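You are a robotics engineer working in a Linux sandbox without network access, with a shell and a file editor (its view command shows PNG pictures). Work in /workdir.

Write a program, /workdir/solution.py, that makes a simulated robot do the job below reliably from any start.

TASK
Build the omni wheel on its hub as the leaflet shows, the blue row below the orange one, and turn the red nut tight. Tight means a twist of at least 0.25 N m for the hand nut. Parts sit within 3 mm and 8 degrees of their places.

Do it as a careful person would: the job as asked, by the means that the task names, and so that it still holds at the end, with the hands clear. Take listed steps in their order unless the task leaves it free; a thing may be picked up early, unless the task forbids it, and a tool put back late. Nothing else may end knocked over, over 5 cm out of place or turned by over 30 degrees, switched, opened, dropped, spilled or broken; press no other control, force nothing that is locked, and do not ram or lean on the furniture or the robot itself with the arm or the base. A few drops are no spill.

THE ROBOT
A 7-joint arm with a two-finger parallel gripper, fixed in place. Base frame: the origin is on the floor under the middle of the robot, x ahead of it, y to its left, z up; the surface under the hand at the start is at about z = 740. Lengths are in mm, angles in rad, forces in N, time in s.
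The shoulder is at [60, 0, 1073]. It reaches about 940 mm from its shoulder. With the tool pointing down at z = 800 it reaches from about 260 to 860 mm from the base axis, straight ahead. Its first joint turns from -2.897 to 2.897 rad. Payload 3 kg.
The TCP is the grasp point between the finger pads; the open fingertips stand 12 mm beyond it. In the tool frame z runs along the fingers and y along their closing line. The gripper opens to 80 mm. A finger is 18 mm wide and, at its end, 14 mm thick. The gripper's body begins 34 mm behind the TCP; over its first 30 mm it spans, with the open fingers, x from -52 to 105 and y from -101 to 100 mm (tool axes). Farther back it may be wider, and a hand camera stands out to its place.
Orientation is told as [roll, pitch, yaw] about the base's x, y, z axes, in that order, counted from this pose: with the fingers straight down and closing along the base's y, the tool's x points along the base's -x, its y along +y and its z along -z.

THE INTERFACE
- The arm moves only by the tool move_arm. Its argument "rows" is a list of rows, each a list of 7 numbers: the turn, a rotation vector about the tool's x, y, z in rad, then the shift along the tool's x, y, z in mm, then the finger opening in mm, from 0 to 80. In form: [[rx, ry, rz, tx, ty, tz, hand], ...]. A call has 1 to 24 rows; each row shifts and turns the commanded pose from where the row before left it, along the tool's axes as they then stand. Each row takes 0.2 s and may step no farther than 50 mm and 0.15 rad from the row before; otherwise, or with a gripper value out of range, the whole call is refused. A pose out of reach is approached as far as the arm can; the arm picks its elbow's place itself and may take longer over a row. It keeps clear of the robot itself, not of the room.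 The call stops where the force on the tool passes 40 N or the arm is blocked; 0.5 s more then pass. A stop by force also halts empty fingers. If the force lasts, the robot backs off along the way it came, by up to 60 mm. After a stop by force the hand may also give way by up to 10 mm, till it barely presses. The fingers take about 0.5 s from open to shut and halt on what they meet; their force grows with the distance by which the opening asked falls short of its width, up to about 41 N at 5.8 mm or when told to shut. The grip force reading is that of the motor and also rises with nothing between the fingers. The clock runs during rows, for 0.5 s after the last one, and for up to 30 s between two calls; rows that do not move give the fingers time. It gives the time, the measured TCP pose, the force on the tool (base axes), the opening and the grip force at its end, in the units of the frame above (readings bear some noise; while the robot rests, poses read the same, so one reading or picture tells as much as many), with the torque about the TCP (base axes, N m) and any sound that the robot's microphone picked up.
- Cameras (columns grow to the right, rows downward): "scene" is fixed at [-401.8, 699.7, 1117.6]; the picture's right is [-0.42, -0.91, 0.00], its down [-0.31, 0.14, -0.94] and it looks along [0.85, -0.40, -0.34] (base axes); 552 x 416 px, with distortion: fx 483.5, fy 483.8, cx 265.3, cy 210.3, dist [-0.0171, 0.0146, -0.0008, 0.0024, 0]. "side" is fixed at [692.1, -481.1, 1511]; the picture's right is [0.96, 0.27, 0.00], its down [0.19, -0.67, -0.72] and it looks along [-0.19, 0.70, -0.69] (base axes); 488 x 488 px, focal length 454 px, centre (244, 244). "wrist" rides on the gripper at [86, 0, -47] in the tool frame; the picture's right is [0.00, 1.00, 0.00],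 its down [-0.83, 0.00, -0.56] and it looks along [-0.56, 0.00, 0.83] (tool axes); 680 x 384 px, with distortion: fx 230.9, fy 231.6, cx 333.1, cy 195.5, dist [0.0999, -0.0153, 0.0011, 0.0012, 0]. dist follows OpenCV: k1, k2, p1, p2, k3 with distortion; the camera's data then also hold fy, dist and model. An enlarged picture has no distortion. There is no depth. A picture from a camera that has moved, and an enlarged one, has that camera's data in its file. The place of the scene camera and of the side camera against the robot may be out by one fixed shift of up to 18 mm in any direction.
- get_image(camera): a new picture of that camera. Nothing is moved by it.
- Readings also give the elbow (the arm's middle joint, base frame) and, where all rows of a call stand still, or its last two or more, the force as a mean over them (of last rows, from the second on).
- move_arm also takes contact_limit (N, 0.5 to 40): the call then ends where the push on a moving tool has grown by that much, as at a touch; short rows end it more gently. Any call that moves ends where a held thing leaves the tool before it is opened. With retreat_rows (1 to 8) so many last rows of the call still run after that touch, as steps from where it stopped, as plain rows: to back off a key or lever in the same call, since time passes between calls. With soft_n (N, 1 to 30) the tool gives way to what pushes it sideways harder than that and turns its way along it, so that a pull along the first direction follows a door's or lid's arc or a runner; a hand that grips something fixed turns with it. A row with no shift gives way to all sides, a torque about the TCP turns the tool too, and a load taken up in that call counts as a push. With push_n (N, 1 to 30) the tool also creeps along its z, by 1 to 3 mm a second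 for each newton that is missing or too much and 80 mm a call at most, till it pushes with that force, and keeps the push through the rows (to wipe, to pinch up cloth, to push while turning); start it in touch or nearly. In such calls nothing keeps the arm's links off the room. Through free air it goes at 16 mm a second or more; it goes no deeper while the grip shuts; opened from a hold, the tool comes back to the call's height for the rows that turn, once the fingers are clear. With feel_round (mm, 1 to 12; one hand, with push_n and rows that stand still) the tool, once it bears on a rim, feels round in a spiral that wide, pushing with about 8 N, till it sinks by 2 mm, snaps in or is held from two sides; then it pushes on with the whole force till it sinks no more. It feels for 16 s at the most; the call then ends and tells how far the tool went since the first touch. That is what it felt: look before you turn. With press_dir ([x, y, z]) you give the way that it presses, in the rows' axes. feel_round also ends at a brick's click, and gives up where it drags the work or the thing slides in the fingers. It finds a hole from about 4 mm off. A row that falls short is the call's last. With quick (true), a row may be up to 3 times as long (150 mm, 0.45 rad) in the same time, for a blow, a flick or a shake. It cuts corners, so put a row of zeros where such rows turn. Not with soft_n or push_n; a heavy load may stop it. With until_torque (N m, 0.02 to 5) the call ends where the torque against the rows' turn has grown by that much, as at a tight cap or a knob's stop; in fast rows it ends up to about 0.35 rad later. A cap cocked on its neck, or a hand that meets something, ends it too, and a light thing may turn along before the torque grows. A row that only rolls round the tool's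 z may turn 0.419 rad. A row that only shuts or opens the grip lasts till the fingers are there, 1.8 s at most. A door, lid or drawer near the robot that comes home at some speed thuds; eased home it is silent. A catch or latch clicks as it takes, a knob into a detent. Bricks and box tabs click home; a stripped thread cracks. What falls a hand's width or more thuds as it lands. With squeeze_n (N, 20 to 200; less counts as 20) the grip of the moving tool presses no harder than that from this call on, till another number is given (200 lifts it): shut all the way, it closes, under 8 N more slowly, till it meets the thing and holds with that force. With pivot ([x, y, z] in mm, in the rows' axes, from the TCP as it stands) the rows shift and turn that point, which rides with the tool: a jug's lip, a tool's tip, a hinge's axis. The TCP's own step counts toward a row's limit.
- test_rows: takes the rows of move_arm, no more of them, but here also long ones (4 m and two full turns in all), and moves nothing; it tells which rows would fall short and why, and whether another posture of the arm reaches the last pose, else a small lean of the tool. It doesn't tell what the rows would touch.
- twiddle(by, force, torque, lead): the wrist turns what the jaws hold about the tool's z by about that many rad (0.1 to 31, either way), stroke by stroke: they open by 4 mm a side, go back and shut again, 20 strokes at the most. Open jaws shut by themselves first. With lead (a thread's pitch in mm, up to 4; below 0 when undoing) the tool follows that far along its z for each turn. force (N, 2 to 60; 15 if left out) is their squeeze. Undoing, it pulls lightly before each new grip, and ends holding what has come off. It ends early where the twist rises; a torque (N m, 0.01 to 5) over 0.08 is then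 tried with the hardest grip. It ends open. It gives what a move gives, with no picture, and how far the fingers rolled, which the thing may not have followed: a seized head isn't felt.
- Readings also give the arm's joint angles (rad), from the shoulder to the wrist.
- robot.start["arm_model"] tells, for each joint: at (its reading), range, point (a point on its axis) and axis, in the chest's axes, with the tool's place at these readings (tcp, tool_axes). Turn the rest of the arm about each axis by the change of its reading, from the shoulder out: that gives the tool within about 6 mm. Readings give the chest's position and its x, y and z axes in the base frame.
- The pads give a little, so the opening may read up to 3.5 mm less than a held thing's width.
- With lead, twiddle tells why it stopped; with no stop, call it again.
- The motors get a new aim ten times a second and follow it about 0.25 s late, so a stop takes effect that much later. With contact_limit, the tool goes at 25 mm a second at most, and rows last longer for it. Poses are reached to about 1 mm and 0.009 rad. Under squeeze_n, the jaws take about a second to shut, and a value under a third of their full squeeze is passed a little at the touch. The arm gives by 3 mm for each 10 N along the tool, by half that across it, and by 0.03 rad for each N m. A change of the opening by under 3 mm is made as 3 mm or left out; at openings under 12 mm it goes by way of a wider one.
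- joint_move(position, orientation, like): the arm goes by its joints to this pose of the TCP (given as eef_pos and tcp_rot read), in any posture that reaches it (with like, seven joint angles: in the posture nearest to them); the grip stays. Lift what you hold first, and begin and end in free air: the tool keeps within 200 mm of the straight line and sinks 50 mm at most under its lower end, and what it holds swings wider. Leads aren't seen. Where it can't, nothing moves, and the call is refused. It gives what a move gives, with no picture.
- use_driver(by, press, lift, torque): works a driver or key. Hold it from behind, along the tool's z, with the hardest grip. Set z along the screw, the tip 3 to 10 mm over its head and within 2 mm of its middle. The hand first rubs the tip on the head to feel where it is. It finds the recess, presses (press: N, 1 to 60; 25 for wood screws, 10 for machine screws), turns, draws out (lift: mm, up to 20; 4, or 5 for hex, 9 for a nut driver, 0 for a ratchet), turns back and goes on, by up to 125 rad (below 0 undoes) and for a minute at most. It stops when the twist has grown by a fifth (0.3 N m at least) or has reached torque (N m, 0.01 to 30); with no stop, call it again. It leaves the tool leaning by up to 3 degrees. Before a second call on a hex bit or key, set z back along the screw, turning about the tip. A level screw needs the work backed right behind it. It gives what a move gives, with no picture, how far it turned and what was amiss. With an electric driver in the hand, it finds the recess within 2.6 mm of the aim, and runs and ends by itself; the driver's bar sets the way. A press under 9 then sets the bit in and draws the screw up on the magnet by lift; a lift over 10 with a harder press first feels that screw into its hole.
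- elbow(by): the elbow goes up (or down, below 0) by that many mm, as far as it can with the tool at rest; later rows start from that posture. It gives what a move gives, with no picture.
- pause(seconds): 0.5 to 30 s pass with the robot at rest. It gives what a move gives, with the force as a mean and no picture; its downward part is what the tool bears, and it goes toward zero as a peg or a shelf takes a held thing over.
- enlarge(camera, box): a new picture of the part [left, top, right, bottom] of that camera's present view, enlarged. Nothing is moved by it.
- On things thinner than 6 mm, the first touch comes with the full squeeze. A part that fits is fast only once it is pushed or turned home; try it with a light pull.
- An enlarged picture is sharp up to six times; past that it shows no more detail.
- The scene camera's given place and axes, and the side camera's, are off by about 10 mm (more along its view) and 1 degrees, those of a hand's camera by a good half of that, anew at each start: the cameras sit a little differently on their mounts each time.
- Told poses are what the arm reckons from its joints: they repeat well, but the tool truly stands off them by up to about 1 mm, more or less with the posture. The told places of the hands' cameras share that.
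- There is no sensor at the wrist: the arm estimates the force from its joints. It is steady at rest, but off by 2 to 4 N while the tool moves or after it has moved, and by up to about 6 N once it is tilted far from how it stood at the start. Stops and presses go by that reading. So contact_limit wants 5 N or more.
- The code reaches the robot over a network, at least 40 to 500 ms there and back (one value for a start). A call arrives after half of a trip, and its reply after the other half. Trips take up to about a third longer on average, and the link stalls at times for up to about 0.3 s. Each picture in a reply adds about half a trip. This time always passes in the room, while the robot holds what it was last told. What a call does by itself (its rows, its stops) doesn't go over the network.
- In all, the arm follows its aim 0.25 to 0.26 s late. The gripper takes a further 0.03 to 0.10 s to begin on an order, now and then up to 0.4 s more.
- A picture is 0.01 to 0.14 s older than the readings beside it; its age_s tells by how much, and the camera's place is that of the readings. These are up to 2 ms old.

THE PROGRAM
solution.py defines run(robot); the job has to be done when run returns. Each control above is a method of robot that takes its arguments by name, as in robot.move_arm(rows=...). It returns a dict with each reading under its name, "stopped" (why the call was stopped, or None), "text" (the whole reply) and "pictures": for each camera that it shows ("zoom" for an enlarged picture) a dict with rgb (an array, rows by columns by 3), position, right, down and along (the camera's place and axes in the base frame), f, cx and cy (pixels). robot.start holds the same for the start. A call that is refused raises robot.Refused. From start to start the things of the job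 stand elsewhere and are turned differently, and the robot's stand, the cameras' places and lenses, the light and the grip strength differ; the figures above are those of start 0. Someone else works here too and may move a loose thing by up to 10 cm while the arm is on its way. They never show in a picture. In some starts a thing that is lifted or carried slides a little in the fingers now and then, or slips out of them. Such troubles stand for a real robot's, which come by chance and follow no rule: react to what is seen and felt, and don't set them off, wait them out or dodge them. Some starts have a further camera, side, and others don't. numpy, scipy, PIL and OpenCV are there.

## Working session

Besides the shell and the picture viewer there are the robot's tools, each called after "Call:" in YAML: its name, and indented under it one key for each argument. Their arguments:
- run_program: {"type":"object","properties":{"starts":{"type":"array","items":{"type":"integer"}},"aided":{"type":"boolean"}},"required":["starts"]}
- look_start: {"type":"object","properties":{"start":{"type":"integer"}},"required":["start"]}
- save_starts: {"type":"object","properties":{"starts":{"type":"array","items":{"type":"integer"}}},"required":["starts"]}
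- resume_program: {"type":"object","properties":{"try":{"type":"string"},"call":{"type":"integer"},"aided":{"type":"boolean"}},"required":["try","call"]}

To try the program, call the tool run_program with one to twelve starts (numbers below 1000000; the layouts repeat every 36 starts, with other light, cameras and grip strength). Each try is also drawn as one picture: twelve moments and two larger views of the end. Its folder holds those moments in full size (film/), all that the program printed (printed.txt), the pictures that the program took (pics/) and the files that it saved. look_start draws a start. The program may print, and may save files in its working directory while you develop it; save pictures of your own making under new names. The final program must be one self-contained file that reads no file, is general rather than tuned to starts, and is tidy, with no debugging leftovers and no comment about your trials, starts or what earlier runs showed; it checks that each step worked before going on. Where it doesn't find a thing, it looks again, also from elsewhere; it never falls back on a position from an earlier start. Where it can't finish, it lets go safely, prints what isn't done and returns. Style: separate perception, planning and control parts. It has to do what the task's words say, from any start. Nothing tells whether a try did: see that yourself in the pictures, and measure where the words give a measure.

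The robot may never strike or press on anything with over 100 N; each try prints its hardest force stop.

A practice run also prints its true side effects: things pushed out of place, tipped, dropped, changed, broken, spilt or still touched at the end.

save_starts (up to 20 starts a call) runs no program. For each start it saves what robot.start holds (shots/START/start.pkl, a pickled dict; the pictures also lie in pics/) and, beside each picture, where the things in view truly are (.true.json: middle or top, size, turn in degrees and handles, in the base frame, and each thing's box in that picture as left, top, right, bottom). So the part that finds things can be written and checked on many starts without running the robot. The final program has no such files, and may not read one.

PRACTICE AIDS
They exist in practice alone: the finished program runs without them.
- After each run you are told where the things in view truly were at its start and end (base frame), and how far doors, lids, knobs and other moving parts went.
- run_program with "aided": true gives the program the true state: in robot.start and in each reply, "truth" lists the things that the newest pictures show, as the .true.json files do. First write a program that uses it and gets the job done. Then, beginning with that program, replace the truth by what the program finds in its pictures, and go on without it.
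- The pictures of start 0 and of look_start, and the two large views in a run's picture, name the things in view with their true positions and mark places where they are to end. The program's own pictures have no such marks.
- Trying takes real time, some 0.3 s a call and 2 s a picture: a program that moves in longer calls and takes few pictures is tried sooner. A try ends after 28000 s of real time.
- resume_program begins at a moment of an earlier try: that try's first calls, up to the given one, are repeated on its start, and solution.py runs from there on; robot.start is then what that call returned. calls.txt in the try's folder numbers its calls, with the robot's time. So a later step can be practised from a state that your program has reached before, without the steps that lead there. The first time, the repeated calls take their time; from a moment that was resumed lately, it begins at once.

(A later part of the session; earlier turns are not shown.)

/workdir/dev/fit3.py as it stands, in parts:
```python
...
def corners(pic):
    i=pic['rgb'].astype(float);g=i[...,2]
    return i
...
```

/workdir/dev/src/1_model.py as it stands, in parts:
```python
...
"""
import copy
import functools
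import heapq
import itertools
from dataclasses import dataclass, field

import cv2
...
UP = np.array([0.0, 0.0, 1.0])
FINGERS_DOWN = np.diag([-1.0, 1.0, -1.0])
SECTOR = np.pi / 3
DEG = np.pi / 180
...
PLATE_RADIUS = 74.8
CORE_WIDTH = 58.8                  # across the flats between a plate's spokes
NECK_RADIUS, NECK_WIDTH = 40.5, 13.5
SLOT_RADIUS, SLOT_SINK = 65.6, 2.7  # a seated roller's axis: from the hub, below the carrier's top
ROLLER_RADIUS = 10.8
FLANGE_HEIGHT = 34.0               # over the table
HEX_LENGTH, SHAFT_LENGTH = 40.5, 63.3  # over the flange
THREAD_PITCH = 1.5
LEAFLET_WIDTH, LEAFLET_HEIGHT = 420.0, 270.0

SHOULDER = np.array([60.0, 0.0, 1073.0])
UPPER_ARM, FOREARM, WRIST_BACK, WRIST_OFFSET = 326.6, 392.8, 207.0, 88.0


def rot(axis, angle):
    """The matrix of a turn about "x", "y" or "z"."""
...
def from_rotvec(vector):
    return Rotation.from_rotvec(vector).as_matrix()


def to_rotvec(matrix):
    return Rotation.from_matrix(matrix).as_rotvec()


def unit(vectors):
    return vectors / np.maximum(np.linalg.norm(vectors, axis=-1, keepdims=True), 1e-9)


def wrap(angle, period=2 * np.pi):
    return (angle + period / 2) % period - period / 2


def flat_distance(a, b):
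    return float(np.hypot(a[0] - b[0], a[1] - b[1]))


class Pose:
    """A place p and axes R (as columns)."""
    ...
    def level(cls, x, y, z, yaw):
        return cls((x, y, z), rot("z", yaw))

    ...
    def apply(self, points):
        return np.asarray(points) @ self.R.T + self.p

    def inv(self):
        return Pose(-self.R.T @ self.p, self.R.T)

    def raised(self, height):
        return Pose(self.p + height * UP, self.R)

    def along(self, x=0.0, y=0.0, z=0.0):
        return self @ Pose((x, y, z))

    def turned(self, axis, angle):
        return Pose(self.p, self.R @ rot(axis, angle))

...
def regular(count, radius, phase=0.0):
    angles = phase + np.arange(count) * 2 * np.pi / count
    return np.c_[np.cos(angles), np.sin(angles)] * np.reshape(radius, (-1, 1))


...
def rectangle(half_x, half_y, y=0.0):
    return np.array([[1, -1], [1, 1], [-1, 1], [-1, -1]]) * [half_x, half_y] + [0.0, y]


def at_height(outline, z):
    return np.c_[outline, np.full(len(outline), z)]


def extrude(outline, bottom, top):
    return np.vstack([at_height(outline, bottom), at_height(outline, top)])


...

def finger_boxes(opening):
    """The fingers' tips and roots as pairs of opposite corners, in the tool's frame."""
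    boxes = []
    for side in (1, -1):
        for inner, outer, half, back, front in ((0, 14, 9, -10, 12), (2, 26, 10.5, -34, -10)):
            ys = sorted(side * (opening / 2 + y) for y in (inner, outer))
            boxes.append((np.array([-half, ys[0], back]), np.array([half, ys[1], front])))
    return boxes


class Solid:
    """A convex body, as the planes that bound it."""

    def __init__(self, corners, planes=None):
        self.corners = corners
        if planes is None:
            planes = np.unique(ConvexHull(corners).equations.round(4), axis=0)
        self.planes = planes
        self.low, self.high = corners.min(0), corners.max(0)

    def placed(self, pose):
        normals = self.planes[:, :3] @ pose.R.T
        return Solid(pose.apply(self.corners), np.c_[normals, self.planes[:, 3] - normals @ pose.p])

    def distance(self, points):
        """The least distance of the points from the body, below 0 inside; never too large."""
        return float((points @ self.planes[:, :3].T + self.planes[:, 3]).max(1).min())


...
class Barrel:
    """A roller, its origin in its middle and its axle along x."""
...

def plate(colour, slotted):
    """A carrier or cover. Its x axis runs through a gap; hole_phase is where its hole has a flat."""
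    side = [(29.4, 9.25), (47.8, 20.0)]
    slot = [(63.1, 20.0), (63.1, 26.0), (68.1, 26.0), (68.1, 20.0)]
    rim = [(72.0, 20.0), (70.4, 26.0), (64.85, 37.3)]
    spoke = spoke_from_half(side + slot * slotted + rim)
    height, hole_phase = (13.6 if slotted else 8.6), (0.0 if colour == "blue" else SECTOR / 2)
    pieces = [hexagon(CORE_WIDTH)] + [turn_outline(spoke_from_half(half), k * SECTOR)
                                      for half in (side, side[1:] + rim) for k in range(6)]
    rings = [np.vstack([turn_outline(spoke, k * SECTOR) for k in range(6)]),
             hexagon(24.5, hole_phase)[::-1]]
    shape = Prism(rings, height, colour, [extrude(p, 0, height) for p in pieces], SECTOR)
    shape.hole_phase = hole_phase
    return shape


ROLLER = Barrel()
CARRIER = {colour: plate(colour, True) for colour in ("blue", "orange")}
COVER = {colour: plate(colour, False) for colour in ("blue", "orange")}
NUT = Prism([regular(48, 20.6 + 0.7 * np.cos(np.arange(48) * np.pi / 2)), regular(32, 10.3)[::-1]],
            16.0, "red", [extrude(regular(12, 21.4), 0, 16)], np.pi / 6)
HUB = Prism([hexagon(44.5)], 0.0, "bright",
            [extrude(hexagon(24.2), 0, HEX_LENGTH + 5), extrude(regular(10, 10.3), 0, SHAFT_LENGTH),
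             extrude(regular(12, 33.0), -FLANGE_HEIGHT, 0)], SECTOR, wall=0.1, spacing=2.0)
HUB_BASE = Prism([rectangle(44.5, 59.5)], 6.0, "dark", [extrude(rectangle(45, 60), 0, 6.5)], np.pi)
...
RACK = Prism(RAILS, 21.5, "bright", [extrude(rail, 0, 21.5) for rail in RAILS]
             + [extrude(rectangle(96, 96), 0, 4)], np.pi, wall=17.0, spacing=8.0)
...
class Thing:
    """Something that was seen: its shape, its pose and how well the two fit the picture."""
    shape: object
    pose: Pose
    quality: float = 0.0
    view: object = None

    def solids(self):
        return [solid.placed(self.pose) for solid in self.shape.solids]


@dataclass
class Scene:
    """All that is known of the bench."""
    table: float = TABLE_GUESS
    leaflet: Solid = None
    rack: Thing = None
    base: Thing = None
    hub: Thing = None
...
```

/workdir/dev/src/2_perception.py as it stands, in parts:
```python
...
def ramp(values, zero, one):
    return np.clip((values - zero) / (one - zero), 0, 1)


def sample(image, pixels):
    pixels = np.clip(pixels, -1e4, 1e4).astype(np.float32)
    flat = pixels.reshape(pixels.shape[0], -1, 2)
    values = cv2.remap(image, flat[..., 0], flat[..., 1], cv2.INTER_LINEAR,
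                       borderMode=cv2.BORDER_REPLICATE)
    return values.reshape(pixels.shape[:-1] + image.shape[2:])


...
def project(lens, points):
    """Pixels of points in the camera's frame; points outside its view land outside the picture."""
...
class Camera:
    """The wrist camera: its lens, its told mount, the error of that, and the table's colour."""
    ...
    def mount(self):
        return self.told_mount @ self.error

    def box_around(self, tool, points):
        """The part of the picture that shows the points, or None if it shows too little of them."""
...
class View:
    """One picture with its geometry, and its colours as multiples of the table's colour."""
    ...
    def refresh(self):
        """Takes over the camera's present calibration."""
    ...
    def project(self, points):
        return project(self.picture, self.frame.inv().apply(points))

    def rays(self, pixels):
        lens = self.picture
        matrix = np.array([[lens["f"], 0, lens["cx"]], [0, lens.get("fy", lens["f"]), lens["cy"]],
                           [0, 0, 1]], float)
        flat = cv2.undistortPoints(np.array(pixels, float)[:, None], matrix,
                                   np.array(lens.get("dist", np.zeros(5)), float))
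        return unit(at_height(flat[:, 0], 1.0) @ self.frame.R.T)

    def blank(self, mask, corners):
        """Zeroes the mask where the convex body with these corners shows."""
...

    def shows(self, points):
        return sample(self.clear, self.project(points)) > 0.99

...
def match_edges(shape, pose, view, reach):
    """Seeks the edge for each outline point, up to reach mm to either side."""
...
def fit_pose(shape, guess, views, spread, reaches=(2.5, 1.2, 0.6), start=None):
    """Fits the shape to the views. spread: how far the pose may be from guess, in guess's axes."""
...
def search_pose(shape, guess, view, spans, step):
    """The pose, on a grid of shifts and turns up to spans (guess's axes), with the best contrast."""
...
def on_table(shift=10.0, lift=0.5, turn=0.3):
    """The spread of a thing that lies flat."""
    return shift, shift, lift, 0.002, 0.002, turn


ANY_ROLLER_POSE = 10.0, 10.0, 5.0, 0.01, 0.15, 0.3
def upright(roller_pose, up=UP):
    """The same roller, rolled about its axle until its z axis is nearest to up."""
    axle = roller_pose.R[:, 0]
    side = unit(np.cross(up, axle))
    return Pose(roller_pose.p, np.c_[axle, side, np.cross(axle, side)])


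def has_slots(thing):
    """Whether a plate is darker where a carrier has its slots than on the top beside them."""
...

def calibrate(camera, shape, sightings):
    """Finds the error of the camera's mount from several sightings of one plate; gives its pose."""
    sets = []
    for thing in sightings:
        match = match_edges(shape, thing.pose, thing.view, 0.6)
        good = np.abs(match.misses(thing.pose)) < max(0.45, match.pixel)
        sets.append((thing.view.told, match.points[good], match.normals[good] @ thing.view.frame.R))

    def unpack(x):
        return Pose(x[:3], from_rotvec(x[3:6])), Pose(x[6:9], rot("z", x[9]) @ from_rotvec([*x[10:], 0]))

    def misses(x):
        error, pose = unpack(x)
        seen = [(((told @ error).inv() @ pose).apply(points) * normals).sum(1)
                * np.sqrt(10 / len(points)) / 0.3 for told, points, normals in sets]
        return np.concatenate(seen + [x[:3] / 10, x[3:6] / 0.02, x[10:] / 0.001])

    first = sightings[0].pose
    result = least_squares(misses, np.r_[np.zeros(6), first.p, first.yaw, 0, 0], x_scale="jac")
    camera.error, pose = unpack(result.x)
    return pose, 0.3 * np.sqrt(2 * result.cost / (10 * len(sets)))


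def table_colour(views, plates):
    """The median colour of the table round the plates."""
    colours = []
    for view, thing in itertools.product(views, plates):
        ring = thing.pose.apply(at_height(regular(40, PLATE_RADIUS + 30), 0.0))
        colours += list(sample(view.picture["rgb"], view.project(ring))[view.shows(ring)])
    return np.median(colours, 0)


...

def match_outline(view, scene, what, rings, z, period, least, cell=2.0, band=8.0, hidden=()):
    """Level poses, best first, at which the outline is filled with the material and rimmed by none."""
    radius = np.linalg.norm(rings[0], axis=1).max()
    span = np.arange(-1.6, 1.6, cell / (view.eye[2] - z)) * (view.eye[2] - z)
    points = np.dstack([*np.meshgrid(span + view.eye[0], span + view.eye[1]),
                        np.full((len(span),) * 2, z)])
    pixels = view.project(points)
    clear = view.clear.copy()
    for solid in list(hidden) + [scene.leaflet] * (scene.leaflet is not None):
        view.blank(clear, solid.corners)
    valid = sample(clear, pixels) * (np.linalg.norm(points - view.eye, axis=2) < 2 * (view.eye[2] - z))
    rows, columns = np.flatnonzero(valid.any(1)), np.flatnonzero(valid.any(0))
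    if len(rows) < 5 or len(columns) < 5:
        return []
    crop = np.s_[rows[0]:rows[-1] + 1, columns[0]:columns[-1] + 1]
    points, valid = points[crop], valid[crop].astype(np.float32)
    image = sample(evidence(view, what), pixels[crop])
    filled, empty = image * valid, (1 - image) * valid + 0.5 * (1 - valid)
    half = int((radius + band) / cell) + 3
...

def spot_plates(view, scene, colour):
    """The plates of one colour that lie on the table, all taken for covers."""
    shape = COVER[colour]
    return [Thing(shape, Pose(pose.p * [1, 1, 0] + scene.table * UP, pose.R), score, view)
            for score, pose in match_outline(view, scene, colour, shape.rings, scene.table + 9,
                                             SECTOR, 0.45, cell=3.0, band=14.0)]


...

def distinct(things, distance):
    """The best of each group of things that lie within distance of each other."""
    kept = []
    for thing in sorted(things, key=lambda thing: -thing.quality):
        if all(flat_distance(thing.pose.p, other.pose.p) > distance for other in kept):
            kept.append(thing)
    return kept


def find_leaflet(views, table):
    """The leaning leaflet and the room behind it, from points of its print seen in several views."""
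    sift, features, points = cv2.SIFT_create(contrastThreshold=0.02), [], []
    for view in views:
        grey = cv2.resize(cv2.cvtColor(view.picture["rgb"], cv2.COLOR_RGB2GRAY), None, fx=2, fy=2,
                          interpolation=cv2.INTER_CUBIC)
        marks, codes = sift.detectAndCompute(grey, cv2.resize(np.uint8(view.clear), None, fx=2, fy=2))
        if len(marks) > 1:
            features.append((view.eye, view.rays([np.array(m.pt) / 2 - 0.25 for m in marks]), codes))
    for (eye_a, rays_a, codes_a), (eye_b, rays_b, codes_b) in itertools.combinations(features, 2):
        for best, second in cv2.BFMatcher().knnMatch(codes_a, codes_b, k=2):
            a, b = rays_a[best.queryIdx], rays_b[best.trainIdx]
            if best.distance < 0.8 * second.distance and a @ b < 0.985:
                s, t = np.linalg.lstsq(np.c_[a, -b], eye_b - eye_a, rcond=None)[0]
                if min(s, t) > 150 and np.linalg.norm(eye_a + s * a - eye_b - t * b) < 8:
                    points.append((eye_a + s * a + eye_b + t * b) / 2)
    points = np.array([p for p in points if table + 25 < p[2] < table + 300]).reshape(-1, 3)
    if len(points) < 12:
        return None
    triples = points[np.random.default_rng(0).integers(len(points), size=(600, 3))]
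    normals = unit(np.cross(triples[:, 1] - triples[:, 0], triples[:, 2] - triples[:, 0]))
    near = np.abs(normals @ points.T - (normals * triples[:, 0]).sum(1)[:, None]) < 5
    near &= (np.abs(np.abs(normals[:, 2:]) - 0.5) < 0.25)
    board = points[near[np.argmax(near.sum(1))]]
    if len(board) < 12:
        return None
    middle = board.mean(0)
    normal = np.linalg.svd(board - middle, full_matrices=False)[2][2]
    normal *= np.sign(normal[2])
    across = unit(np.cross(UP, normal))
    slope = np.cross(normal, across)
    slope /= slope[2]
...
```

```bash
cd /workdir; python - <<'E'
import re
p='dev/src/1_model.py';s=open(p).read()
s=s.replace('''import itertools
from dataclasses import dataclass, field
''','''import copy
import functools
import heapq
import itertools
from dataclasses import dataclass, field
''')
s=s.replace('''LEAFLET_WIDTH, LEAFLET_HEIGHT = 420.0, 270.0
''','''LEAFLET_WIDTH, LEAFLET_HEIGHT = 420.0, 270.0

SHOULDER = np.array([60.0, 0.0, 1073.0])
UPPER_ARM, FOREARM, WRIST_BACK, WRIST_OFFSET = 326.6, 392.8, 207.0, 88.0
''')
s=s.replace('''class Solid:
''','''def finger_boxes(opening):
    """The fingers' tips and roots as pairs of opposite corners, in the tool's frame."""
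    boxes = []
    for side in (1, -1):
        for inner, outer, half, back, front in ((0, 14, 9, -10, 12), (2, 26, 10.5, -34, -10)):
            ys = sorted(side * (opening / 2 + y) for y in (inner, outer))
            boxes.append((np.array([-half, ys[0], back]), np.array([half, ys[1], front])))
    return boxes


class Solid:
''',1)
open(p,'w').write(s)
E
rm dev/src/3a_hand.py
cat > dev/src/3_planning.py <<'E'


# ======================================================================================
# Planning: where the hand can be, how it grasps and places, and the ways in between
# ======================================================================================

APPROACH = 45.0     # how far behind a grasp the hand stops for a last look
PLATE_GAP = 57.4    # what the finger gap reads on a plate's core
ROLLER_GAP = 20.0


def box_skin(low, high, spacing):
    axes = [np.linspace(a, b, int(np.ceil((b - a) / spacing)) + 1) for a, b in zip(low, high)]
    grid = np.stack(np.meshgrid(*axes), -1).reshape(-1, 3)
    return grid[(np.isclose(grid, low) | np.isclose(grid, high)).any(1)]


@functools.lru_cache(maxsize=None)
def finger_skin(opening):
    return np.vstack([box_skin(low, high, 3.5 if high[2] > 0 else 6.0)
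                      for low, high in finger_boxes(opening)])


HAND_SKIN = np.vstack([box_skin((-22, -102, -50), (22, 102, -34), 8),      # palm
                       box_skin((-32, -102, -105), (32, 102, -50), 16),
                       box_skin((55, -25, -80), (105, 25, -34), 10),       # camera
                       box_skin((-52, -30, -105), (-32, 30, -34), 12),
                       box_skin((-45, -45, -150), (90, 45, -105), 25)])


@dataclass
class Posture:
    """The arm behind a pose of the tool, with its elbow up."""
    stretch: float      # from the shoulder to the wrist
    bend: float         # of the wrist
    twist: float        # of the last joint, from the middle of its range
    spine: np.ndarray   # points along the wrist and the forearm

    @classmethod
    def behind(cls, tool):
        x, y, z = tool.R.T
        flange = tool.p - WRIST_BACK * z - SHOULDER
        outward = unit(flange * [1, 1, 0])
        side = unit(outward - (outward @ z) * z)
        wrist = flange - WRIST_OFFSET * side
        stretch = np.linalg.norm(wrist)
        cosine = (UPPER_ARM ** 2 + stretch ** 2 - FOREARM ** 2) / (2 * UPPER_ARM * stretch)
        rise = np.arctan2(wrist[2], wrist @ outward) + np.arccos(np.clip(cosine, -1, 1))
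        elbow = UPPER_ARM * (np.cos(rise) * outward + np.sin(rise) * UP)
        bend = (np.arctan2((wrist - elbow) @ outward, elbow[2] - wrist[2]) - 0.21
                - np.arctan2(z @ outward, -z[2]))
        spine = np.vstack([flange + 60 * z, flange, np.linspace(wrist, elbow, 9)]) + SHOULDER
        return cls(stretch, bend, wrap(np.arctan2(-side @ y, -side @ x) - np.pi / 4), spine)

    @property
    def strain(self):
        """0 where the arm is at ease, 1 at a limit, and infinite past it."""
        ease = min((718 - self.stretch) / 25, (self.stretch - 170) / 50,
                   (2.78 - abs(self.twist)) / 0.4, (self.bend + 0.62) / 0.2)
        return max(0.0, 1 - ease) if ease >= 0 else np.inf


def strain(tool):
    return Posture.behind(tool).strain


class Room:
    """What the hand must keep clear of."""

    def __init__(self, scene, without=None, extra=()):
        things = [scene.rack, scene.base, scene.hub, *scene.loose, *scene.mounted]
        self.solids = [solid for thing in things if thing is not None and thing is not without
                       for solid in thing.solids()]
        self.solids += list(extra) + [scene.leaflet] * (scene.leaflet is not None)
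        self.lows = np.reshape([solid.low for solid in self.solids], (-1, 3))
        self.highs = np.reshape([solid.high for solid in self.solids], (-1, 3))
        self.table = scene.table

    def clearance(self, points, enough):
        """The points' least distance from all but the table, or enough if it is more."""
        low, high = points.min(0) - enough, points.max(0) + enough
        least = enough
        for i in np.flatnonzero(((self.lows < high) & (self.highs > low)).all(1)):
            near = ((points > self.lows[i] - enough) & (points < self.highs[i] + enough)).all(1)
            if near.any():
                least = min(least, self.solids[i].distance(points[near]))
        return least

    def slack(self, tool, opening, load=None, enough=3.0):
        """The room to spare round the fingers, the hand, the arm and the load (tool's frame)."""
        fingers, hand = tool.apply(finger_skin(round(opening))), tool.apply(HAND_SKIN)
        if min(fingers[:, 2].min() - 1.2, hand[:, 2].min() - 2.5) < self.table:
            return -1.0
        least = self.clearance(fingers, enough)
        if least > 0:
            least = min(least, self.clearance(hand, enough + 3) - 3,
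                        self.clearance(Posture.behind(tool).spine, enough + 70) - 70)
        if load is not None:
            least = min(least, self.clearance(tool.apply(load), enough))
        return least


def finished_wheel(scene):
    """The room that the wheel will take."""
    return Solid(scene.hub.pose.apply(extrude(regular(16, PLATE_RADIUS + 4), 0, 45)))


def cheapest_first(options, extra_cost):
    """Yields the options, given as sorted (cost, option), by their cost with extra_cost added."""
    waiting = []
    for order, (cost, option) in enumerate(options):
        while waiting and waiting[0][0] <= cost:
            yield heapq.heappop(waiting)[2]
        total = cost + extra_cost(option)
        if np.isfinite(total):
            heapq.heappush(waiting, (total, order, option))
    while waiting:
        yield heapq.heappop(waiting)[2]


def by_cost(options):
    return sorted(options, key=lambda pair: pair[0])


def tightness(slack):
    return np.inf if slack < 0.4 else 2.0 * (3.0 - min(slack, 3.0)) ** 2


def turning(tool, present):
    """A small cost for the turn that the wrist has to make."""
    return 0.1 * abs(Posture.behind(tool).twist - Posture.behind(present).twist)


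# ---- Grasps ----

@dataclass
class Grasp:
    """A way to hold a shape. Only a final grasp can mount it; the others bring it out to one."""
    hand: Pose          # the tool in the shape's frame
    opening: float      # on the way in
    width: float        # what the fingers close on
    final: bool


def leaning(centre, yaw, pitch=0.0, roll=0.0):
    return Pose(centre, rot("z", yaw) @ rot("x", roll) @ rot("y", pitch) @ FINGERS_DOWN)


def both_ways(*values):
    return sorted({sign * value for value in values for sign in (1, -1)}, key=abs)


def roller_grasps():
    """Across the barrel, or from pin to pin; the angles are counted in degrees."""
    kinds = [(0, skew, (21.6 + 18 * np.sin(abs(skew) * DEG)) / np.cos(skew * DEG))
             for skew in both_ways(0, 10, 20, 30, 45)]
    kinds += [(90, skew, 50.0) for skew in both_ways(0, 8, 16, 22)]
    depths = (3.5, 0, 0), (6, 0, 1), (8.5, 0, 3), (6, 4, 2), (6, -4, 2)
    for (turn, skew, width), flip, pitch, roll, (back, aside, depth_cost), spare in itertools.product(
            kinds, (0, 180), both_ways(0, 10, 20, 30, 38, 45), both_ways(0, 8, 15), depths, (12, 5)):
        final = turn == 0 and skew == 0 and abs(pitch) <= 10 and back <= 6 and aside == 0
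        cost = (0 if final else 8) + abs(pitch) / 8 + abs(roll) / (3 if turn else 7) + depth_cost
        cost += (skew / (9 if turn else 12)) ** 2 + (spare < 10)
        hand = leaning((0, 0, 0), (turn + skew + flip) * DEG, pitch * DEG, roll * DEG)
        yield cost, Grasp(hand.along(x=aside, z=-back), width + spare, width, final)


def plate_grasps(shape):
    """Across the core, or across the neck of a spoke."""
    for k, pitch in itertools.product(range(6), both_ways(0, 8, 15, 22, 30)):
        yaw, lean = (k + 0.5) * SECTOR, abs(pitch) * DEG
        height = 12 * np.cos(lean) + 9 * np.sin(lean) + (2.5 if shape.height < 10 else 4.0)
        if abs(pitch) <= 22:
            final = abs(pitch) <= 8
            hand = leaning(height * UP, yaw, pitch * DEG)
            yield (0 if final else 8) + abs(pitch) / 4, Grasp(hand, 74.0, CORE_WIDTH, final)
        for flip in (0, np.pi):
            hand = leaning(rot("z", yaw) @ [NECK_RADIUS, 0, height], yaw + flip, pitch * DEG)
            yield 13 + abs(pitch) / 4, Grasp(hand, NECK_WIDTH + 10, NECK_WIDTH, False)


def nut_grasps():
    for k, pitch, spare in itertools.product(range(12), both_ways(0, 10, 20, 30, 40), (14, 6)):
        hand = leaning(6 * UP, (k + 0.5) * np.pi / 6, pitch * DEG).along(z=-9.5 - abs(pitch) / 8)
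        cost = (8 if pitch else 0) + abs(pitch) / 6 + (spare < 10)
        yield cost, Grasp(hand, 42.0 + spare, 41.5, pitch == 0)


@functools.lru_cache(maxsize=None)
def grasps_of(shape):
    return by_cost(roller_grasps() if shape is ROLLER else
                   nut_grasps() if shape is NUT else plate_grasps(shape))


def grasp_cost(room, thing, grasp):
    """What reach and room add to a grasp's cost: on the way in, shut, and lifting."""
    tool = thing.pose @ grasp.hand
    cost = 4 * max(strain(tool), strain(tool.along(z=-APPROACH)))
    slack = 3.0
    states = [(tool.along(z=-back), grasp.opening) for back in (0, 12, 28, APPROACH)]
    states += [(tool.raised(up), grasp.width) for up in (0, 15, 35)]
    for pose, opening in states:
        if np.isinf(cost + tightness(slack)):
            return np.inf
        slack = min(slack, room.slack(pose, opening))
    lifted = np.vstack([thing.pose.raised(up).apply(thing.shape.cloud) for up in (15, 30, 45)])
    return cost + tightness(slack) if room.clearance(lifted, 1.0) > -2.5 else np.inf


def plan_grasps(scene, thing, present, extra=(), final_only=False):
    """The grasps that the thing can be picked up with, best first."""
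    room = Room(scene, thing, extra)
    options = (pair for pair in grasps_of(thing.shape) if pair[1].final or not final_only)
    return cheapest_first(options, lambda grasp: grasp_cost(room, thing, grasp)
                          + turning(thing.pose @ grasp.hand, present))


def is_handy(scene, thing, present, extra=()):
    """Whether the thing can be picked up with a final grasp."""
    return next(plan_grasps(scene, thing, present, extra, final_only=True), None) is not None


# ---- Places ----

def plan_set_downs(scene, held, present):
    """Poses of the tool that lay the held thing (tool's frame) on a free spot of the table."""
    shape, wheel = held.shape, [finished_wheel(scene)]
    room, hull = Room(scene, extra=wheel), ConvexHull(np.array(scene.landmarks)[:, :2])
    spots = np.mgrid[tuple(slice(a, b, 20.0) for a, b in zip(hull.min_bound, hull.max_bound))]
    options = []
    for spot in spots.reshape(2, -1).T:
        inside = -(hull.equations @ [*spot, 1]).max()
        if inside < 0.6 * shape.radius + 10 or not 330 < flat_distance(spot, SHOULDER) < 720:
            continue
        free = room.clearance(at_height([spot] * 2, scene.table + 4) + [[0, 0, 0], [0, 0, 35]],
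                              shape.radius + 50) - shape.radius
        if free > 8:
            cost = flat_distance(spot, present.p) / 100 + (50 - free) / 6 + max(0, 80 - inside) / 20
            options += [(cost, Pose.level(*spot, scene.table + shape.rest, yaw))
                        for yaw in np.arange(8) * np.pi / 4]

    def extra_cost(pose):
        tool = pose @ held.pose.inv()
        cost = 4 * max(strain(tool), strain(tool.raised(APPROACH))) + turning(tool, present)
        if np.isfinite(cost):
            cost += tightness(min(room.slack(tool.raised(2), 70), room.slack(tool.raised(30), 70)))
        return cost if np.isfinite(cost) and is_handy(scene, Thing(shape, pose), tool, wheel) else np.inf

    return (pose @ held.pose.inv() for pose in cheapest_first(by_cost(options), extra_cost))


def roller_seat(carrier, slot):
    """The pose of a roller that lies in one of the carrier's six pairs of slots."""
    return carrier.pose.turned("z", slot * SECTOR) @ Pose(
        (SLOT_RADIUS, 0, carrier.shape.height - SLOT_SINK), rot("z", np.pi / 2))


def plan_seatings(scene, seat, held, present):
    """Turns of the held roller in its seat: leaning outward lets the palm pass the hub's top."""
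    room = Room(scene)

    def extra_cost(turn):
        tool = seat @ turn @ held.pose.inv()
        poses = tool, tool.raised(12), tool.raised(25), tool.along(z=-20), tool.along(z=-APPROACH)
        slack = min(room.slack(pose, ROLLER_GAP + 8) for pose in poses)
        return 4 * strain(tool) + tightness(slack) + turning(tool, present)

    return cheapest_first([(lean / 20, Pose(R=rot("x", lean * DEG) @ rot("z", flip)))
                           for lean in (0, 6, 12, 17, 20, 24, 28) for flip in (0, np.pi)], extra_cost)


def plan_threadings(scene, place, held, present):
    """The poses, one for each way round, in which the held plate or nut goes on the hub."""
    room = Room(scene)
    top = scene.hub.pose.p[2] + SHAFT_LENGTH + 10 - place.p[2]

    def extra_cost(pose):
        tool = (pose @ held.pose.inv()).raised(top)
        return 4 * strain(tool) + turning(tool, present) + tightness(room.slack(tool, 70))

    return cheapest_first([(0, place.turned("z", turn))
                           for turn in np.arange(0, 2 * np.pi - 0.01, held.shape.period)], extra_cost)


def lowest_over_hub(scene, tool):
    """The pose, raised as far as the palm needs to stay off the hub's top."""
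    thread = scene.hub.solids()[1]
    while thread.distance(tool.apply(HAND_SKIN)) < 1.0:
        tool = tool.raised(0.5)
    return tool


# ---- Looks and ways ----

def at_ease(tool):
    """The pose, moved toward or away from the robot till the arm is neither folded nor stretched."""
    outward = unit((tool.p - SHOULDER) * [1, 1, 0])
    for _ in range(40):
        arm = Posture.behind(tool)
        step = -5 if arm.stretch > 705 else 5 if arm.stretch < 215 or arm.bend < -0.5 else 0
        if step == 0:
            break
        tool = Pose(tool.p + step * outward, tool.R)
    return tool


def bearing(point):
    return float(np.arctan2(point[1] - SHOULDER[1], point[0] - SHOULDER[0]))


def looking_at(mount, point, axes, distance):
    """The tool's pose that shows the point a little above the picture's middle, off the fingers."""
    sight = axes @ mount.R @ [0, -np.sin(0.17), np.cos(0.17)]
    return Pose(point - distance * sight - axes @ mount.p, axes)


def plan_looks(scene, mount, point, distance, like):
    """Poses that show the point from this distance, with the tool turned as nearly as like is."""
    room = Room(scene)
    options = [like.R] + [leaning(point, bearing(point) + turn * np.pi / 4, pitch).R
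                          for turn in range(-2, 5) for pitch in (0, 0.4, -0.3)]
    options = by_cost([(np.linalg.norm(to_rotvec(axes @ like.R.T)),
                        looking_at(mount, point, axes, distance)) for axes in options])

    def extra_cost(tool):
        eased = at_ease(tool)
        clear = np.isfinite(strain(eased)) and room.slack(eased, 80, enough=16) > 15
        return flat_distance(tool.p, eased.p) / 60 + 2 * strain(eased) if clear else np.inf

    return map(at_ease, cheapest_first(options, extra_cost))


def survey_poses(table, bearings):
    """High over the bench and above all that stands on it."""
    return [leaning(SHOULDER * [1, 1, 0] + rot("z", angle) @ [430, 0, table + 410], angle, 0.25)
            for angle in bearings]


def search_points(scene, near):
    """Points of a grid over the known part of the table, the nearest first."""
    hull = ConvexHull(np.array(scene.landmarks)[:, :2])
    points = [SHOULDER * [1, 1, 0] + rot("z", angle) @ [radius, 0, scene.table]
              for radius in (330, 560, 790) for angle in np.arange(-1.6, 2.2, 240 / radius)]
    points = [p for p in points if (hull.equations @ [p[0], p[1], 1]).max() < 140]
    return sorted(points, key=lambda p: flat_distance(p, near))


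def between(a, b, step, turn):
    """Poses on the straight way from a to b, no more than step and turn apart; b is the last."""
    vector = to_rotvec(a.R.T @ b.R)
    count = int(max(1, np.ceil(np.linalg.norm(b.p - a.p) / step), np.ceil(np.linalg.norm(vector) / turn)))
    return [Pose(a.p + (b.p - a.p) * t, a.R @ from_rotvec(vector * t))
            for t in np.arange(1, count + 1) / count]


def sweep(a, b):
    """Waypoints from a to b that keep the arm at ease and the last joint within its range."""
    twists = [Posture.behind(pose).twist for pose in (a, b)]
    leans = [Pose(R=rot("z", -bearing(pose.p) - twist) @ pose.R) for pose, twist in zip((a, b), twists)]
    turn = bearing(b.p) + twists[1] - bearing(a.p) - twists[0]
    count = int(max(1, np.ceil(np.linalg.norm(b.p - a.p) / 140), np.ceil(abs(turn) / 0.55)))
    change = to_rotvec(leans[0].R.T @ leans[1].R)
    poses = []
    for t in np.arange(1, count) / count:
        p = a.p + (b.p - a.p) * t
        yaw = bearing(p) + twists[0] + (twists[1] - twists[0]) * t
        poses.append(at_ease(Pose(p, rot("z", yaw) @ leans[0].R @ from_rotvec(change * t))))
    return poses + [b]


def plan_route(scene, start, goal, opening, load=None):
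    """Waypoints from start to goal: up, across as low as is clear, and down. None if all is blocked."""
    room = Room(scene)
    slack = functools.partial(room.slack, opening=opening, load=load, enough=15.0)
    at_ends = min(slack(start), slack(goal), 3.0) - 1.0
    for wanted, height in itertools.product((14.0, 5.0), (0, 75, 105, 135, 170, 220, 280, 350, 420)):
        a, b = (pose if pose.p[2] >= scene.table + height else
                at_ease(pose.raised(scene.table + height - pose.p[2])) for pose in (start, goal))
        across = sweep(a, b)
        crossing = [pose for c, d in zip([a] + across, across) for pose in between(c, d, 20, 0.15)]
        upright_parts = between(start, a, 15, 1) + between(b, goal, 15, 1)
        high_enough = min(a.p[2], b.p[2]) > scene.table + 50
        if high_enough and all(slack(pose) > wanted for pose in crossing) and all(
                slack(pose) > at_ends for pose in upright_parts):
            return [a] * (a is not start) + across + [goal] * (b is not goal)
    return None
E
```

```text
(no output)
```

```bash
cd /workdir; python - <<'E'
p='dev/src/1_model.py';s=open(p).read()
s=s.replace('''def plate(colour, slotted):''','''class HeldBarrel(Barrel):
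    """A roller in the fingers, where the bright end of its pin shows against the barrel."""

    def contour(self, eye, count=90):
        ring = np.c_[np.zeros(24), regular(24, 1.0)]
        pin = 2.0 * ring + [24.8 * np.sign(eye[0]), 0, 0], np.cross(ring, [1, 0, 0]), -ring, np.zeros(24)
        return tuple(np.concatenate(pair) for pair in zip(super().contour(eye, count), pin))


def plate(colour, slotted):''')
s=s.replace("ROLLER = Barrel()\n","ROLLER, HELD_ROLLER = Barrel(), HeldBarrel()\n")
s=s.replace('''    view: object = None

    def solids(self):
        return [solid.placed(self.pose) for solid in self.shape.solids]
''','''    view: object = None

    def solids(self):
        return [solid.placed(self.pose) for solid in self.shape.solids]

    def cloud(self):
        return self.pose.apply(self.shape.cloud)

    @property
    def range(self):
        """From how far it was seen."""
        return float(np.linalg.norm(self.pose.p - self.view.eye))
''')
open(p,'w').write(s)

p='dev/src/2_perception.py';s=open(p).read()
s=s.replace('''    def shows(self, points):''','''    def without(self, things):
        """The same view with these things masked out."""
        view = copy.copy(self)
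        view.clear = self.clear.copy()
        for solid in (solid for thing in things for solid in thing.solids()):
            self.blank(view.clear, solid.corners)
        return view

    def shows(self, points):''')
s=s.replace("def match_outline(view, scene, what, rings, z, period, least, cell=2.0, band=8.0, hidden=()):","def match_outline(view, scene, what, rings, z, period, least, cell=2.0, band=8.0):")
s=s.replace('''    for solid in list(hidden) + [scene.leaflet] * (scene.leaflet is not None):
        view.blank(clear, solid.corners)
''','''    if scene.leaflet is not None:
        view.blank(clear, scene.leaflet.corners)
''')
a=s.index('def spot_plates');
s=s[:a]+'''def distinct(things, distance):
    """The best of each group of things that lie within distance of each other."""
    kept = []
    for thing in sorted(things, key=lambda thing: -thing.quality):
        if all(flat_distance(thing.pose.p, other.pose.p) > distance for other in kept):
            kept.append(thing)
    return kept


def standing(pose, z):
    return Pose([*pose.p[:2], z], pose.R)


def is_on_bench(thing, scene):
    """Whether the table, or the rack or the hub's base on it, shows round the thing."""
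    if any(fixture is not None and flat_distance(thing.pose.p, fixture.pose.p) < fixture.shape.radius
           for fixture in (scene.rack, scene.base)):
        return True
    ring = thing.pose.p + at_height(regular(36, thing.shape.radius + 15), -thing.shape.rest)
    colours = sample(thing.view.colour, thing.view.project(ring)) + 0.02
    table = (np.ptp(np.log(colours), axis=1) < 0.16) & (colours.mean(1) > 0.4)
    return table.mean() > 0.3 and 150 < flat_distance(thing.pose.p, SHOULDER) < 1050


def spot_plates(view, scene, colour):
    """The plates of one colour that lie on the table, roughly, and all taken for covers."""
    shape = COVER[colour]
    return [Thing(shape, standing(pose, scene.table), score, view)
            for score, pose in match_outline(view, scene, colour, shape.rings, scene.table + 9,
                                             SECTOR, 0.45, cell=3.0, band=14.0)]


def identify_plate(rough):
    """The plate exactly, as a carrier or a cover."""
    view, colour = rough.view, rough.shape.shade
    fits = [locate(Thing(kind[colour], rough.pose), [view], 7.0) for kind in (CARRIER, COVER)]
    return fits[0] if has_slots(fits[0]) else fits[1]


def spot_nuts(view, scene):
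    return [locate(Thing(NUT, standing(pose, scene.table)), [view], 6.0)
            for _, pose in match_outline(view, scene, "red", NUT.rings[:1], scene.table + 12, 0.1, 0.5)]


def spot_rollers(view, scene, height=ROLLER_RADIUS + 1):
    found = []
    for _, pose in match_outline(view, scene, "black", ROLLER.rings, scene.table + height, np.pi,
                                 0.3, band=6.0):
        fits = [fit_pose(ROLLER, pose, [view], (10, 10, 2, 0.01, 0.05, 0.5), (4, 2.5, 1.5, 0.8),
                         start=pose.turned("z", turn)) for turn in (0, -0.5, 0.5)]
        best = max(fits, key=lambda thing: thing.quality)
        if abs(best.pose.p[2] - pose.p[2] - 4) < 14:
            found.append(Thing(ROLLER, upright(best.pose), best.quality, view))
    return distinct(found, 15)


def locate(thing, views, span=0.0):
    """The thing's exact pose. It is taken to lie flat unless the views show that it doesn't."""
    shape, guess = thing.shape, thing.pose
    if shape is ROLLER:
        found = fit_pose(ROLLER, guess, views, ANY_ROLLER_POSE)
        return Thing(ROLLER, upright(found.pose), found.quality, found.view)
    start = guess
    if span:
        start = search_pose(shape, guess, views[0], (span, span, 0, 0, 0, span / shape.radius), 1.5)
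    found = fit_pose(shape, guess, views, on_table(lift=0.5 * len(views)), start=start)
    if found.quality < 0.6:
        tilted = fit_pose(shape, guess, views, (10, 10, 8, 0.1, 0.1, 0.3), (5, 3, 2, 1, 0.6), start)
        found = tilted if tilted.quality > found.quality + 0.2 else found
    return found


def unmasked(view, scene):
    """The view without the hub and what is on it."""
    return view.without([scene.hub, *scene.mounted] if scene.hub else [])


def update_scene(scene, view, farthest=400.0):
    """Enters the loose things that the view shows, and strikes out those that are gone."""
    view = unmasked(view, scene)
    seen = spot_rollers(view, scene) + spot_nuts(view, scene)
    seen += [identify_plate(rough) for colour in COVER for rough in spot_plates(view, scene, colour)
             if rough.range < farthest]
    seen = [thing for thing in seen if thing.range < farthest and thing.quality > 0.55
            and is_on_bench(thing, scene)]
    for known in list(scene.loose):
        twins = [thing for thing in seen if thing.shape.shade == known.shape.shade
                 and flat_distance(thing.pose.p, known.pose.p) < max(16, 0.6 * known.shape.radius)]
        seen = [thing for thing in seen if thing not in twins]
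        distance = np.linalg.norm(known.pose.p - view.eye)
        if twins and (distance < 300 or distance < known.range):
            vars(known).update(vars(twins[0]))
        elif not twins and distance < 330 and view.shows(known.cloud()).mean() > 0.8:
            again = locate(known, [view])
            if again.quality < 0.45 or np.linalg.norm(again.pose.p - known.pose.p) > 12:
                scene.loose.remove(known)
    scene.loose += seen


def locate_held(held, view):
    """Where the thing in the fingers is now, in the tool's frame."""
    guess = view.tool @ held.pose
    if held.shape is ROLLER:
        starts = [guess.along(x=x, z=z) for x, z in ((0, 0), (0, -3), (-3, 0), (3, 0), (0, -6))]
        fits = [fit_pose(HELD_ROLLER, guess, [view], (3, 0.5, 3, 0.01, 0.06, 0.01),
                         (1.5, 0.8, 0.4, 0.25), start) for start in starts]
    else:
        start = search_pose(held.shape, guess, view, (4, 4, 4, 0, 0, 0), 1.0)
        fits = [fit_pose(held.shape, guess, [view], (3, 3, 3, 0.05, 0.05, 0.05), reaches, begin)
                for begin, reaches in ((guess, (1.5, 0.8, 0.5)), (start, (4, 3, 2, 1.2, 0.8, 0.5)))]
    best = max(fits, key=lambda thing: thing.quality)
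    return Thing(held.shape, view.tool.inv() @ best.pose, best.quality, view)


# ---- The fixtures: the hub in its base, the rack and the leaflet ----

def spot_base(views, scene):
    rings = HUB_BASE.rings + [regular(12, 26.0)]
    found = [Thing(HUB_BASE, standing(pose, scene.table), score, view) for view in views
             for score, pose in match_outline(view, scene, "charcoal", rings, scene.table + 6, np.pi,
                                              0.55, cell=3.0, band=15.0)]
    return max(found, key=lambda thing: thing.quality, default=None)


def locate_hub(base, views):
    """The hub, by the hexagon of its flange."""
    guess = base.pose.raised(FLANGE_HEIGHT)
    shaft = Thing(SHAFT, guess)
    start = search_pose(HUB, guess, views[0], (5, 5, 0, 0, 0, SECTOR / 2), 1.0)
    shaft.pose = start
    views = [view.without([shaft]) for view in views]
    return fit_pose(HUB, guess, views, on_table(lift=1.0, turn=1.0), (1.5, 0.8, 0.5), start)


def spot_rack(views, scene):
    found = [(score, view, standing(pose, scene.table)) for view in views
             for score, pose in match_outline(view, scene, "grey", [rectangle(97, 97)], scene.table + 8,
                                              np.pi / 2, 0.45, cell=4.0, band=25.0)]
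    if not found:
        return None
    _, view, pose = max(found, key=lambda entry: entry[0])
    return max((locate_rack(pose.turned("z", turn), [view], 10.0) for turn in (0, np.pi / 2)),
               key=lambda thing: thing.quality)


def locate_rack(guess, views, span):
    start = search_pose(RACK, guess, views[0], (0, span, 0, 0, 0, span / 100), 1.5)
    return fit_pose(RACK, guess, views, on_table(4.0, 0.5, 0.1), (1.5, 1.0), start)


def print_points(views, table, leeway):
    """Points above the table, found as marks that look the same in two of the views."""
    sift, features, points = cv2.SIFT_create(contrastThreshold=0.02), [], []
    for view in views:
        grey = cv2.resize(cv2.cvtColor(view.picture["rgb"], cv2.COLOR_RGB2GRAY), None, fx=2, fy=2,
                          interpolation=cv2.INTER_CUBIC)
        marks, codes = sift.detectAndCompute(grey, cv2.resize(np.uint8(view.clear), None, fx=2, fy=2))
        if len(marks) > 1:
            features.append((view.eye, view.rays([np.array(m.pt) / 2 - 0.25 for m in marks]), codes))
    for (eye_a, rays_a, codes_a), (eye_b, rays_b, codes_b) in itertools.combinations(features, 2):
        for best, second in cv2.BFMatcher().knnMatch(codes_a, codes_b, k=2):
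            a, b = rays_a[best.queryIdx], rays_b[best.trainIdx]
            if best.distance < 0.8 * second.distance and a @ b < 0.985:
                s, t = np.linalg.lstsq(np.c_[a, -b], eye_b - eye_a, rcond=None)[0]
                if min(s, t) > 150 and np.linalg.norm(eye_a + s * a - eye_b - t * b) < leeway:
                    points.append((eye_a + s * a + eye_b + t * b) / 2)
    return np.array([p for p in points if table + 25 < p[2] < table + 300]).reshape(-1, 3)


def find_leaflet(views, table, leeway):
    """The leaning leaflet with the room behind it; leeway is how far the views may disagree."""
    points = print_points(views, table, leeway)
    if len(points) < 12:
        return None
    triples = points[np.random.default_rng(0).integers(len(points), size=(1500, 3))]
    normals = unit(np.cross(triples[:, 1] - triples[:, 0], triples[:, 2] - triples[:, 0]))
    near = np.abs(normals @ points.T - (normals * triples[:, 0]).sum(1)[:, None]) < leeway
    near &= np.abs(np.abs(normals[:, 2:]) - 0.5) < 0.25
    board = points[near[np.argmax(near.sum(1))]]
    if len(board) < 12:
        return None
    middle = board.mean(0)
    normal = np.linalg.svd(board - middle, full_matrices=False)[2][2]
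    across = unit(np.cross(UP, normal))
    slope = np.cross(normal, across)
    slope /= slope[2]
    foot = middle - slope * (middle[2] - table)
    marks = np.arange(-LEAFLET_WIDTH, LEAFLET_WIDTH, 4.0)
    band = foot + marks[:, None, None] * across + np.arange(15, 120, 10)[:, None] * slope
    white = np.zeros(len(marks))
    for view in views:
        r, _, b = np.moveaxis(sample(view.colour, view.project(band)) + 0.02, -1, 0)
        white += ((2 * ramp((b - r) / (b + r), 0.04, 0.1) - 1) * view.shows(band)).mean(1)
    count = int(LEAFLET_WIDTH / 4)
    left = marks[np.argmax(np.convolve(white, np.ones(count), "valid"))]
    profile = [foot, foot + slope * LEAFLET_HEIGHT, foot + slope * LEAFLET_HEIGHT * [1.1, 1.1, 0]]
    return Solid(np.array([corner + end * across for corner in profile
                           for end in (left - 2 * leeway, left + LEAFLET_WIDTH + 2 * leeway)]))
'''
s=s.replace('''    guess = base.pose.raised(FLANGE_HEIGHT)
    shaft = Thing(SHAFT, guess)
    start = search_pose(HUB, guess, views[0], (5, 5, 0, 0, 0, SECTOR / 2), 1.0)
    shaft.pose = start
    views = [view.without([shaft]) for view in views]
''','''    guess = base.pose.raised(FLANGE_HEIGHT)
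    start = search_pose(HUB, guess, views[0], (5, 5, 0, 0, 0, SECTOR / 2), 1.0)
    views = [view.without(Thing(HUB, start).solids()[:2]) for view in views]
''')
s=s.replace('''    def without(self, things):
        """The same view with these things masked out."""
        view = copy.copy(self)
        view.clear = self.clear.copy()
        for solid in (solid for thing in things for solid in thing.solids()):
''','''    def without(self, solids):
        """The same view with these bodies masked out."""
        view = copy.copy(self)
        view.clear = self.clear.copy()
        for solid in solids:
''')
s=s.replace("view.without([scene.hub, *scene.mounted] if scene.hub else [])","view.without(solids_of([scene.hub, *scene.mounted]))")
open(p,'w').write(s)

p='dev/src/1_model.py';s=open(p).read()
s=s.replace('''@dataclass
class Scene:''','''def solids_of(things):
    return [solid for thing in things if thing is not None for solid in thing.solids()]


@dataclass
class Scene:''')
open(p,'w').write(s)
p='dev/src/3_planning.py';s=open(p).read()
s=s.replace('''        self.solids = [solid for thing in things if thing is not None and thing is not without
                       for solid in thing.solids()]
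        self.solids += list(extra) + [scene.leaflet] * (scene.leaflet is not None)
''','''        self.solids = solids_of(thing for thing in things if thing is not without) + list(extra)
        self.solids += [scene.leaflet] * (scene.leaflet is not None)
''')
open(p,'w').write(s)
E
cat > dev/src/4_control.py <<'E'


# ======================================================================================
# Control: the arm, the fingers and the camera
# ======================================================================================

class Mishap(Exception):
    """A step went wrong in a way that another try may mend."""


class GiveUp(Exception):
    """The job can't be finished."""


class Arm:
    """Moves the tool to poses in the base frame, keeping count of the pose last commanded."""

    def __init__(self, robot):
        self.robot, self.reading = robot, robot.start
        self.aim, self.opening = self.pose, 80.0
        self.camera = Camera(robot.start["pictures"]["wrist"], self.pose)

    @property
    def pose(self):
        turn = Rotation.from_euler("xyz", self.reading["tcp_rot"]).as_matrix()
        return Pose(self.reading["eef_pos"], turn @ FINGERS_DOWN)

    @property
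    def gap(self):
        return float(self.reading["finger_gap"])

    def _rows(self, poses):
        steps = [a.inv() @ b for a, b in zip([self.aim] + poses, poses)]
        return [[*map(float, to_rotvec(step.R)), *map(float, step.p), self.opening] for step in steps]

    def _track(self, aim):
        """Takes the pose that was read for the commanded one, where they differ by more than noise."""
        pose = self.pose
        off = np.abs(pose.p - aim.p) > 0.75
        askew = np.linalg.norm(to_rotvec(pose.R @ aim.R.T)) > 0.011
        self.aim = Pose(np.where(off, pose.p, aim.p), pose.R if askew else aim.R)
        return off.any() or askew

    def can_follow(self, waypoints):
        try:
            return "fall short" not in self.robot.test_rows(rows=self._rows(waypoints))["text"]
        except self.robot.Refused:
            return False

    def follow(self, waypoints, step=48.0, **options):
        """Goes through the waypoints in straight lines. Gives whether it got to the last."""
        poses = [pose for a, b in zip([self.aim] + waypoints, waypoints)
                 for pose in between(a, b, step, 0.145)] + waypoints[-1:]
        for first in range(0, len(poses), 24):
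            batch = poses[first:first + 24]
            self.reading = self.robot.move_arm(rows=self._rows(batch), **options)
            if self.reading["stopped"] or np.linalg.norm(self.pose.p - batch[-1].p) > 12:
                self.aim = self.pose
                return False
            self.aim = batch[-1]
        self._track(self.aim)
        return True

    def move(self, *waypoints, step=48.0):
        """A move through free air."""
        if not self.follow(list(waypoints), step):
            raise Mishap(f"a move was cut short ({self.reading['stopped']})")

    def settle(self, pose):
        """A short move, repeated if the tool ends off the pose."""
        for _ in range(2):
            self.move(pose, step=15.0)
            if np.array_equal(self.aim.p, pose.p):
                break

    def feel(self, pose, force=8.0):
        """A slow move that ends at a touch. Gives how far from the pose it ended."""
        self.follow([pose], 5.0, contact_limit=force)
        return float(np.linalg.norm(self.pose.p - pose.p))

    def fingers(self, opening):
        self.opening = float(np.clip(opening, 0, 80))
        self.reading = self.robot.move_arm(rows=self._rows([self.aim] * 2))

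    def twiddle(self, **options):
        self.reading = self.robot.twiddle(**options)
        self.aim, self.opening = self.pose, self.gap
        return self.reading["text"]

    def look(self):
        return View(self.camera, self.robot.get_image(camera="wrist")["pictures"]["wrist"], self.gap)

    def zoom(self, points):
        """An enlarged picture of the points."""
        box = self.camera.box_around(self.pose, points)
        if box is None:
            return self.look()
        picture = self.robot.enlarge(camera="wrist", box=box)["pictures"]["zoom"]
        return View(self.camera, picture, self.gap)
E
cat > dev/src/5_job.py <<'E'


# ======================================================================================
# The job
# ======================================================================================

def surround(thing, margin):
    """Points round a thing, to frame a picture of it."""
    return np.vstack([thing.cloud() + margin * offset for offset in np.vstack([np.eye(3), -np.eye(3)])])


class Bench:
    """Finds things on the bench, picks them up and lays them down."""

    def __init__(self, arm):
        self.arm, self.scene = arm, Scene()
        self.held = None    # the thing in the fingers, in the tool's frame
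        self.grasp = None

    # ---- Getting about ----

    def way_to(self, goal, opening=None):
        """A clear way that the arm can follow, or None."""
        load = self.held and self.held.cloud()
        route = plan_route(self.scene, self.arm.aim, goal, opening or self.arm.gap, load)
        return route if route and self.arm.can_follow(route) else None

    def go_to_first(self, options, pose_of=lambda option: option, opening_of=lambda option: None):
        """Goes to the pose of the first option that can be reached, and gives that option."""
        for option in itertools.islice(options, 12):
            route = self.way_to(pose_of(option), opening_of(option))
            if route:
                self.arm.opening = opening_of(option) or self.arm.opening
                self.arm.move(*route)
                return option
        raise Mishap("there is no clear way")

    def go_and_face(self, point, distance, like=None):
        looks = plan_looks(self.scene, self.arm.camera.mount, point, distance, like or self.arm.aim)
        self.go_to_first(looks, opening_of=lambda _: 80.0)

    def observe(self, point, distance=230.0, like=None):
        """Looks at the point and brings the scene up to date."""
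        self.go_and_face(point, distance, like)
        view = self.arm.look()
        update_scene(self.scene, view)
        return view

    # ---- Taking stock ----

    def survey(self):
        """Finds the fixtures and the loose parts, and calibrates the camera on a plate."""
        scene, camera, views = self.scene, self.arm.camera, []
        for bearings in ((-0.7, 0.0, 0.7, 1.4), (1.05, 0.35, -0.35, -1.05)):
            poses = survey_poses(scene.table, bearings)
            for pose in poses[::-1] if bearing(self.arm.aim.p) > 0.35 else poses:
                self.arm.move(*sweep(self.arm.aim, pose))
                views.append(self.arm.look())
            plates = distinct([plate for view in views for colour in COVER
                               for plate in spot_plates(view, scene, colour)], 60)
            if not plates:
                continue
            camera.table_colour = table_colour(views, plates)
            for view in views:
                view.refresh()
            scene.leaflet = find_leaflet(views, scene.table, 14.0)
            scene.base = spot_base(views, scene)
            if scene.leaflet and scene.base:
                break
        if not (plates and scene.base):
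            raise GiveUp("the hub and its plates aren't in sight")
        views += self.calibrate_on(min(plates, key=lambda plate: abs(
            flat_distance(plate.pose.p, SHOULDER) - 500) - 300 * plate.quality))
        for view in views:
            view.refresh()
        scene.leaflet = find_leaflet(views, scene.table, 4.0) or scene.leaflet
        scene.base = spot_base(views, scene) or scene.base
        scene.rack = spot_rack(views, scene)
        self.find_hub()
        for view in views:
            update_scene(scene, view, 750.0)
        for thing in [scene.base, scene.rack, *scene.loose]:
            if thing is not None and (thing.shape is not ROLLER or thing.quality > 0.92):
                scene.landmarks += list(thing.cloud()[::5])

    def calibrate_on(self, plate):
        """Measures the camera's mount and the table's height. Gives the wide views taken for it."""
        views, closeups = [], []
        for turn, pitch, distance in ((0, 0.3, 230), (-1.2, -0.2, 200), (0, -0.25, 300),
                                      (1.3, 0.4, 170), (2.6, 0.0, 190)):
            like = leaning(plate.pose.p, bearing(plate.pose.p) + turn, pitch)
            self.go_and_face(plate.pose.p, distance, like)
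            view = self.arm.look()
            found = [rough for rough in spot_plates(view, self.scene, plate.shape.shade)
                     if flat_distance(rough.pose.p, plate.pose.p) < 120]
            views.append(view)
            if found:
                rough = min(found, key=lambda rough: flat_distance(rough.pose.p, plate.pose.p))
                if flat_distance(rough.pose.p, plate.pose.p) > 40:
                    closeups = []
                plate = rough
                closeups.append((rough, self.arm.zoom(surround(rough, 15))))
        found = calibrate(self.arm.camera, closeups)
        if found is None:
            raise Mishap("the camera couldn't be calibrated")
        self.scene.table = found.pose.p[2]
        return views

    def find_hub(self):
        scene, views = self.scene, []
        for turn, pitch in ((0.0, 0.42), (1.6, 0.1), (0.8, 0.42), (-0.8, 0.1)):
            flange = scene.base.pose.raised(FLANGE_HEIGHT)
            scene.hub = scene.hub or Thing(HUB, flange)
            self.go_and_face(flange.p, 230, leaning(flange.p, bearing(flange.p) + turn, pitch))
            if not views:
                view = self.arm.look()
                scene.base = spot_base([view], scene) or scene.base
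            views.append(self.arm.zoom(surround(Thing(HUB, flange), 10)))
            scene.hub = locate_hub(scene.base, views[-2:])
            if len(views) > 1 and scene.hub.quality > 0.55:
                scene.base.pose = Pose([*scene.hub.pose.p[:2], scene.table], scene.base.pose.R)
                return update_scene(scene, view)
        raise GiveUp("the hub couldn't be measured")

    def lying(self, shape):
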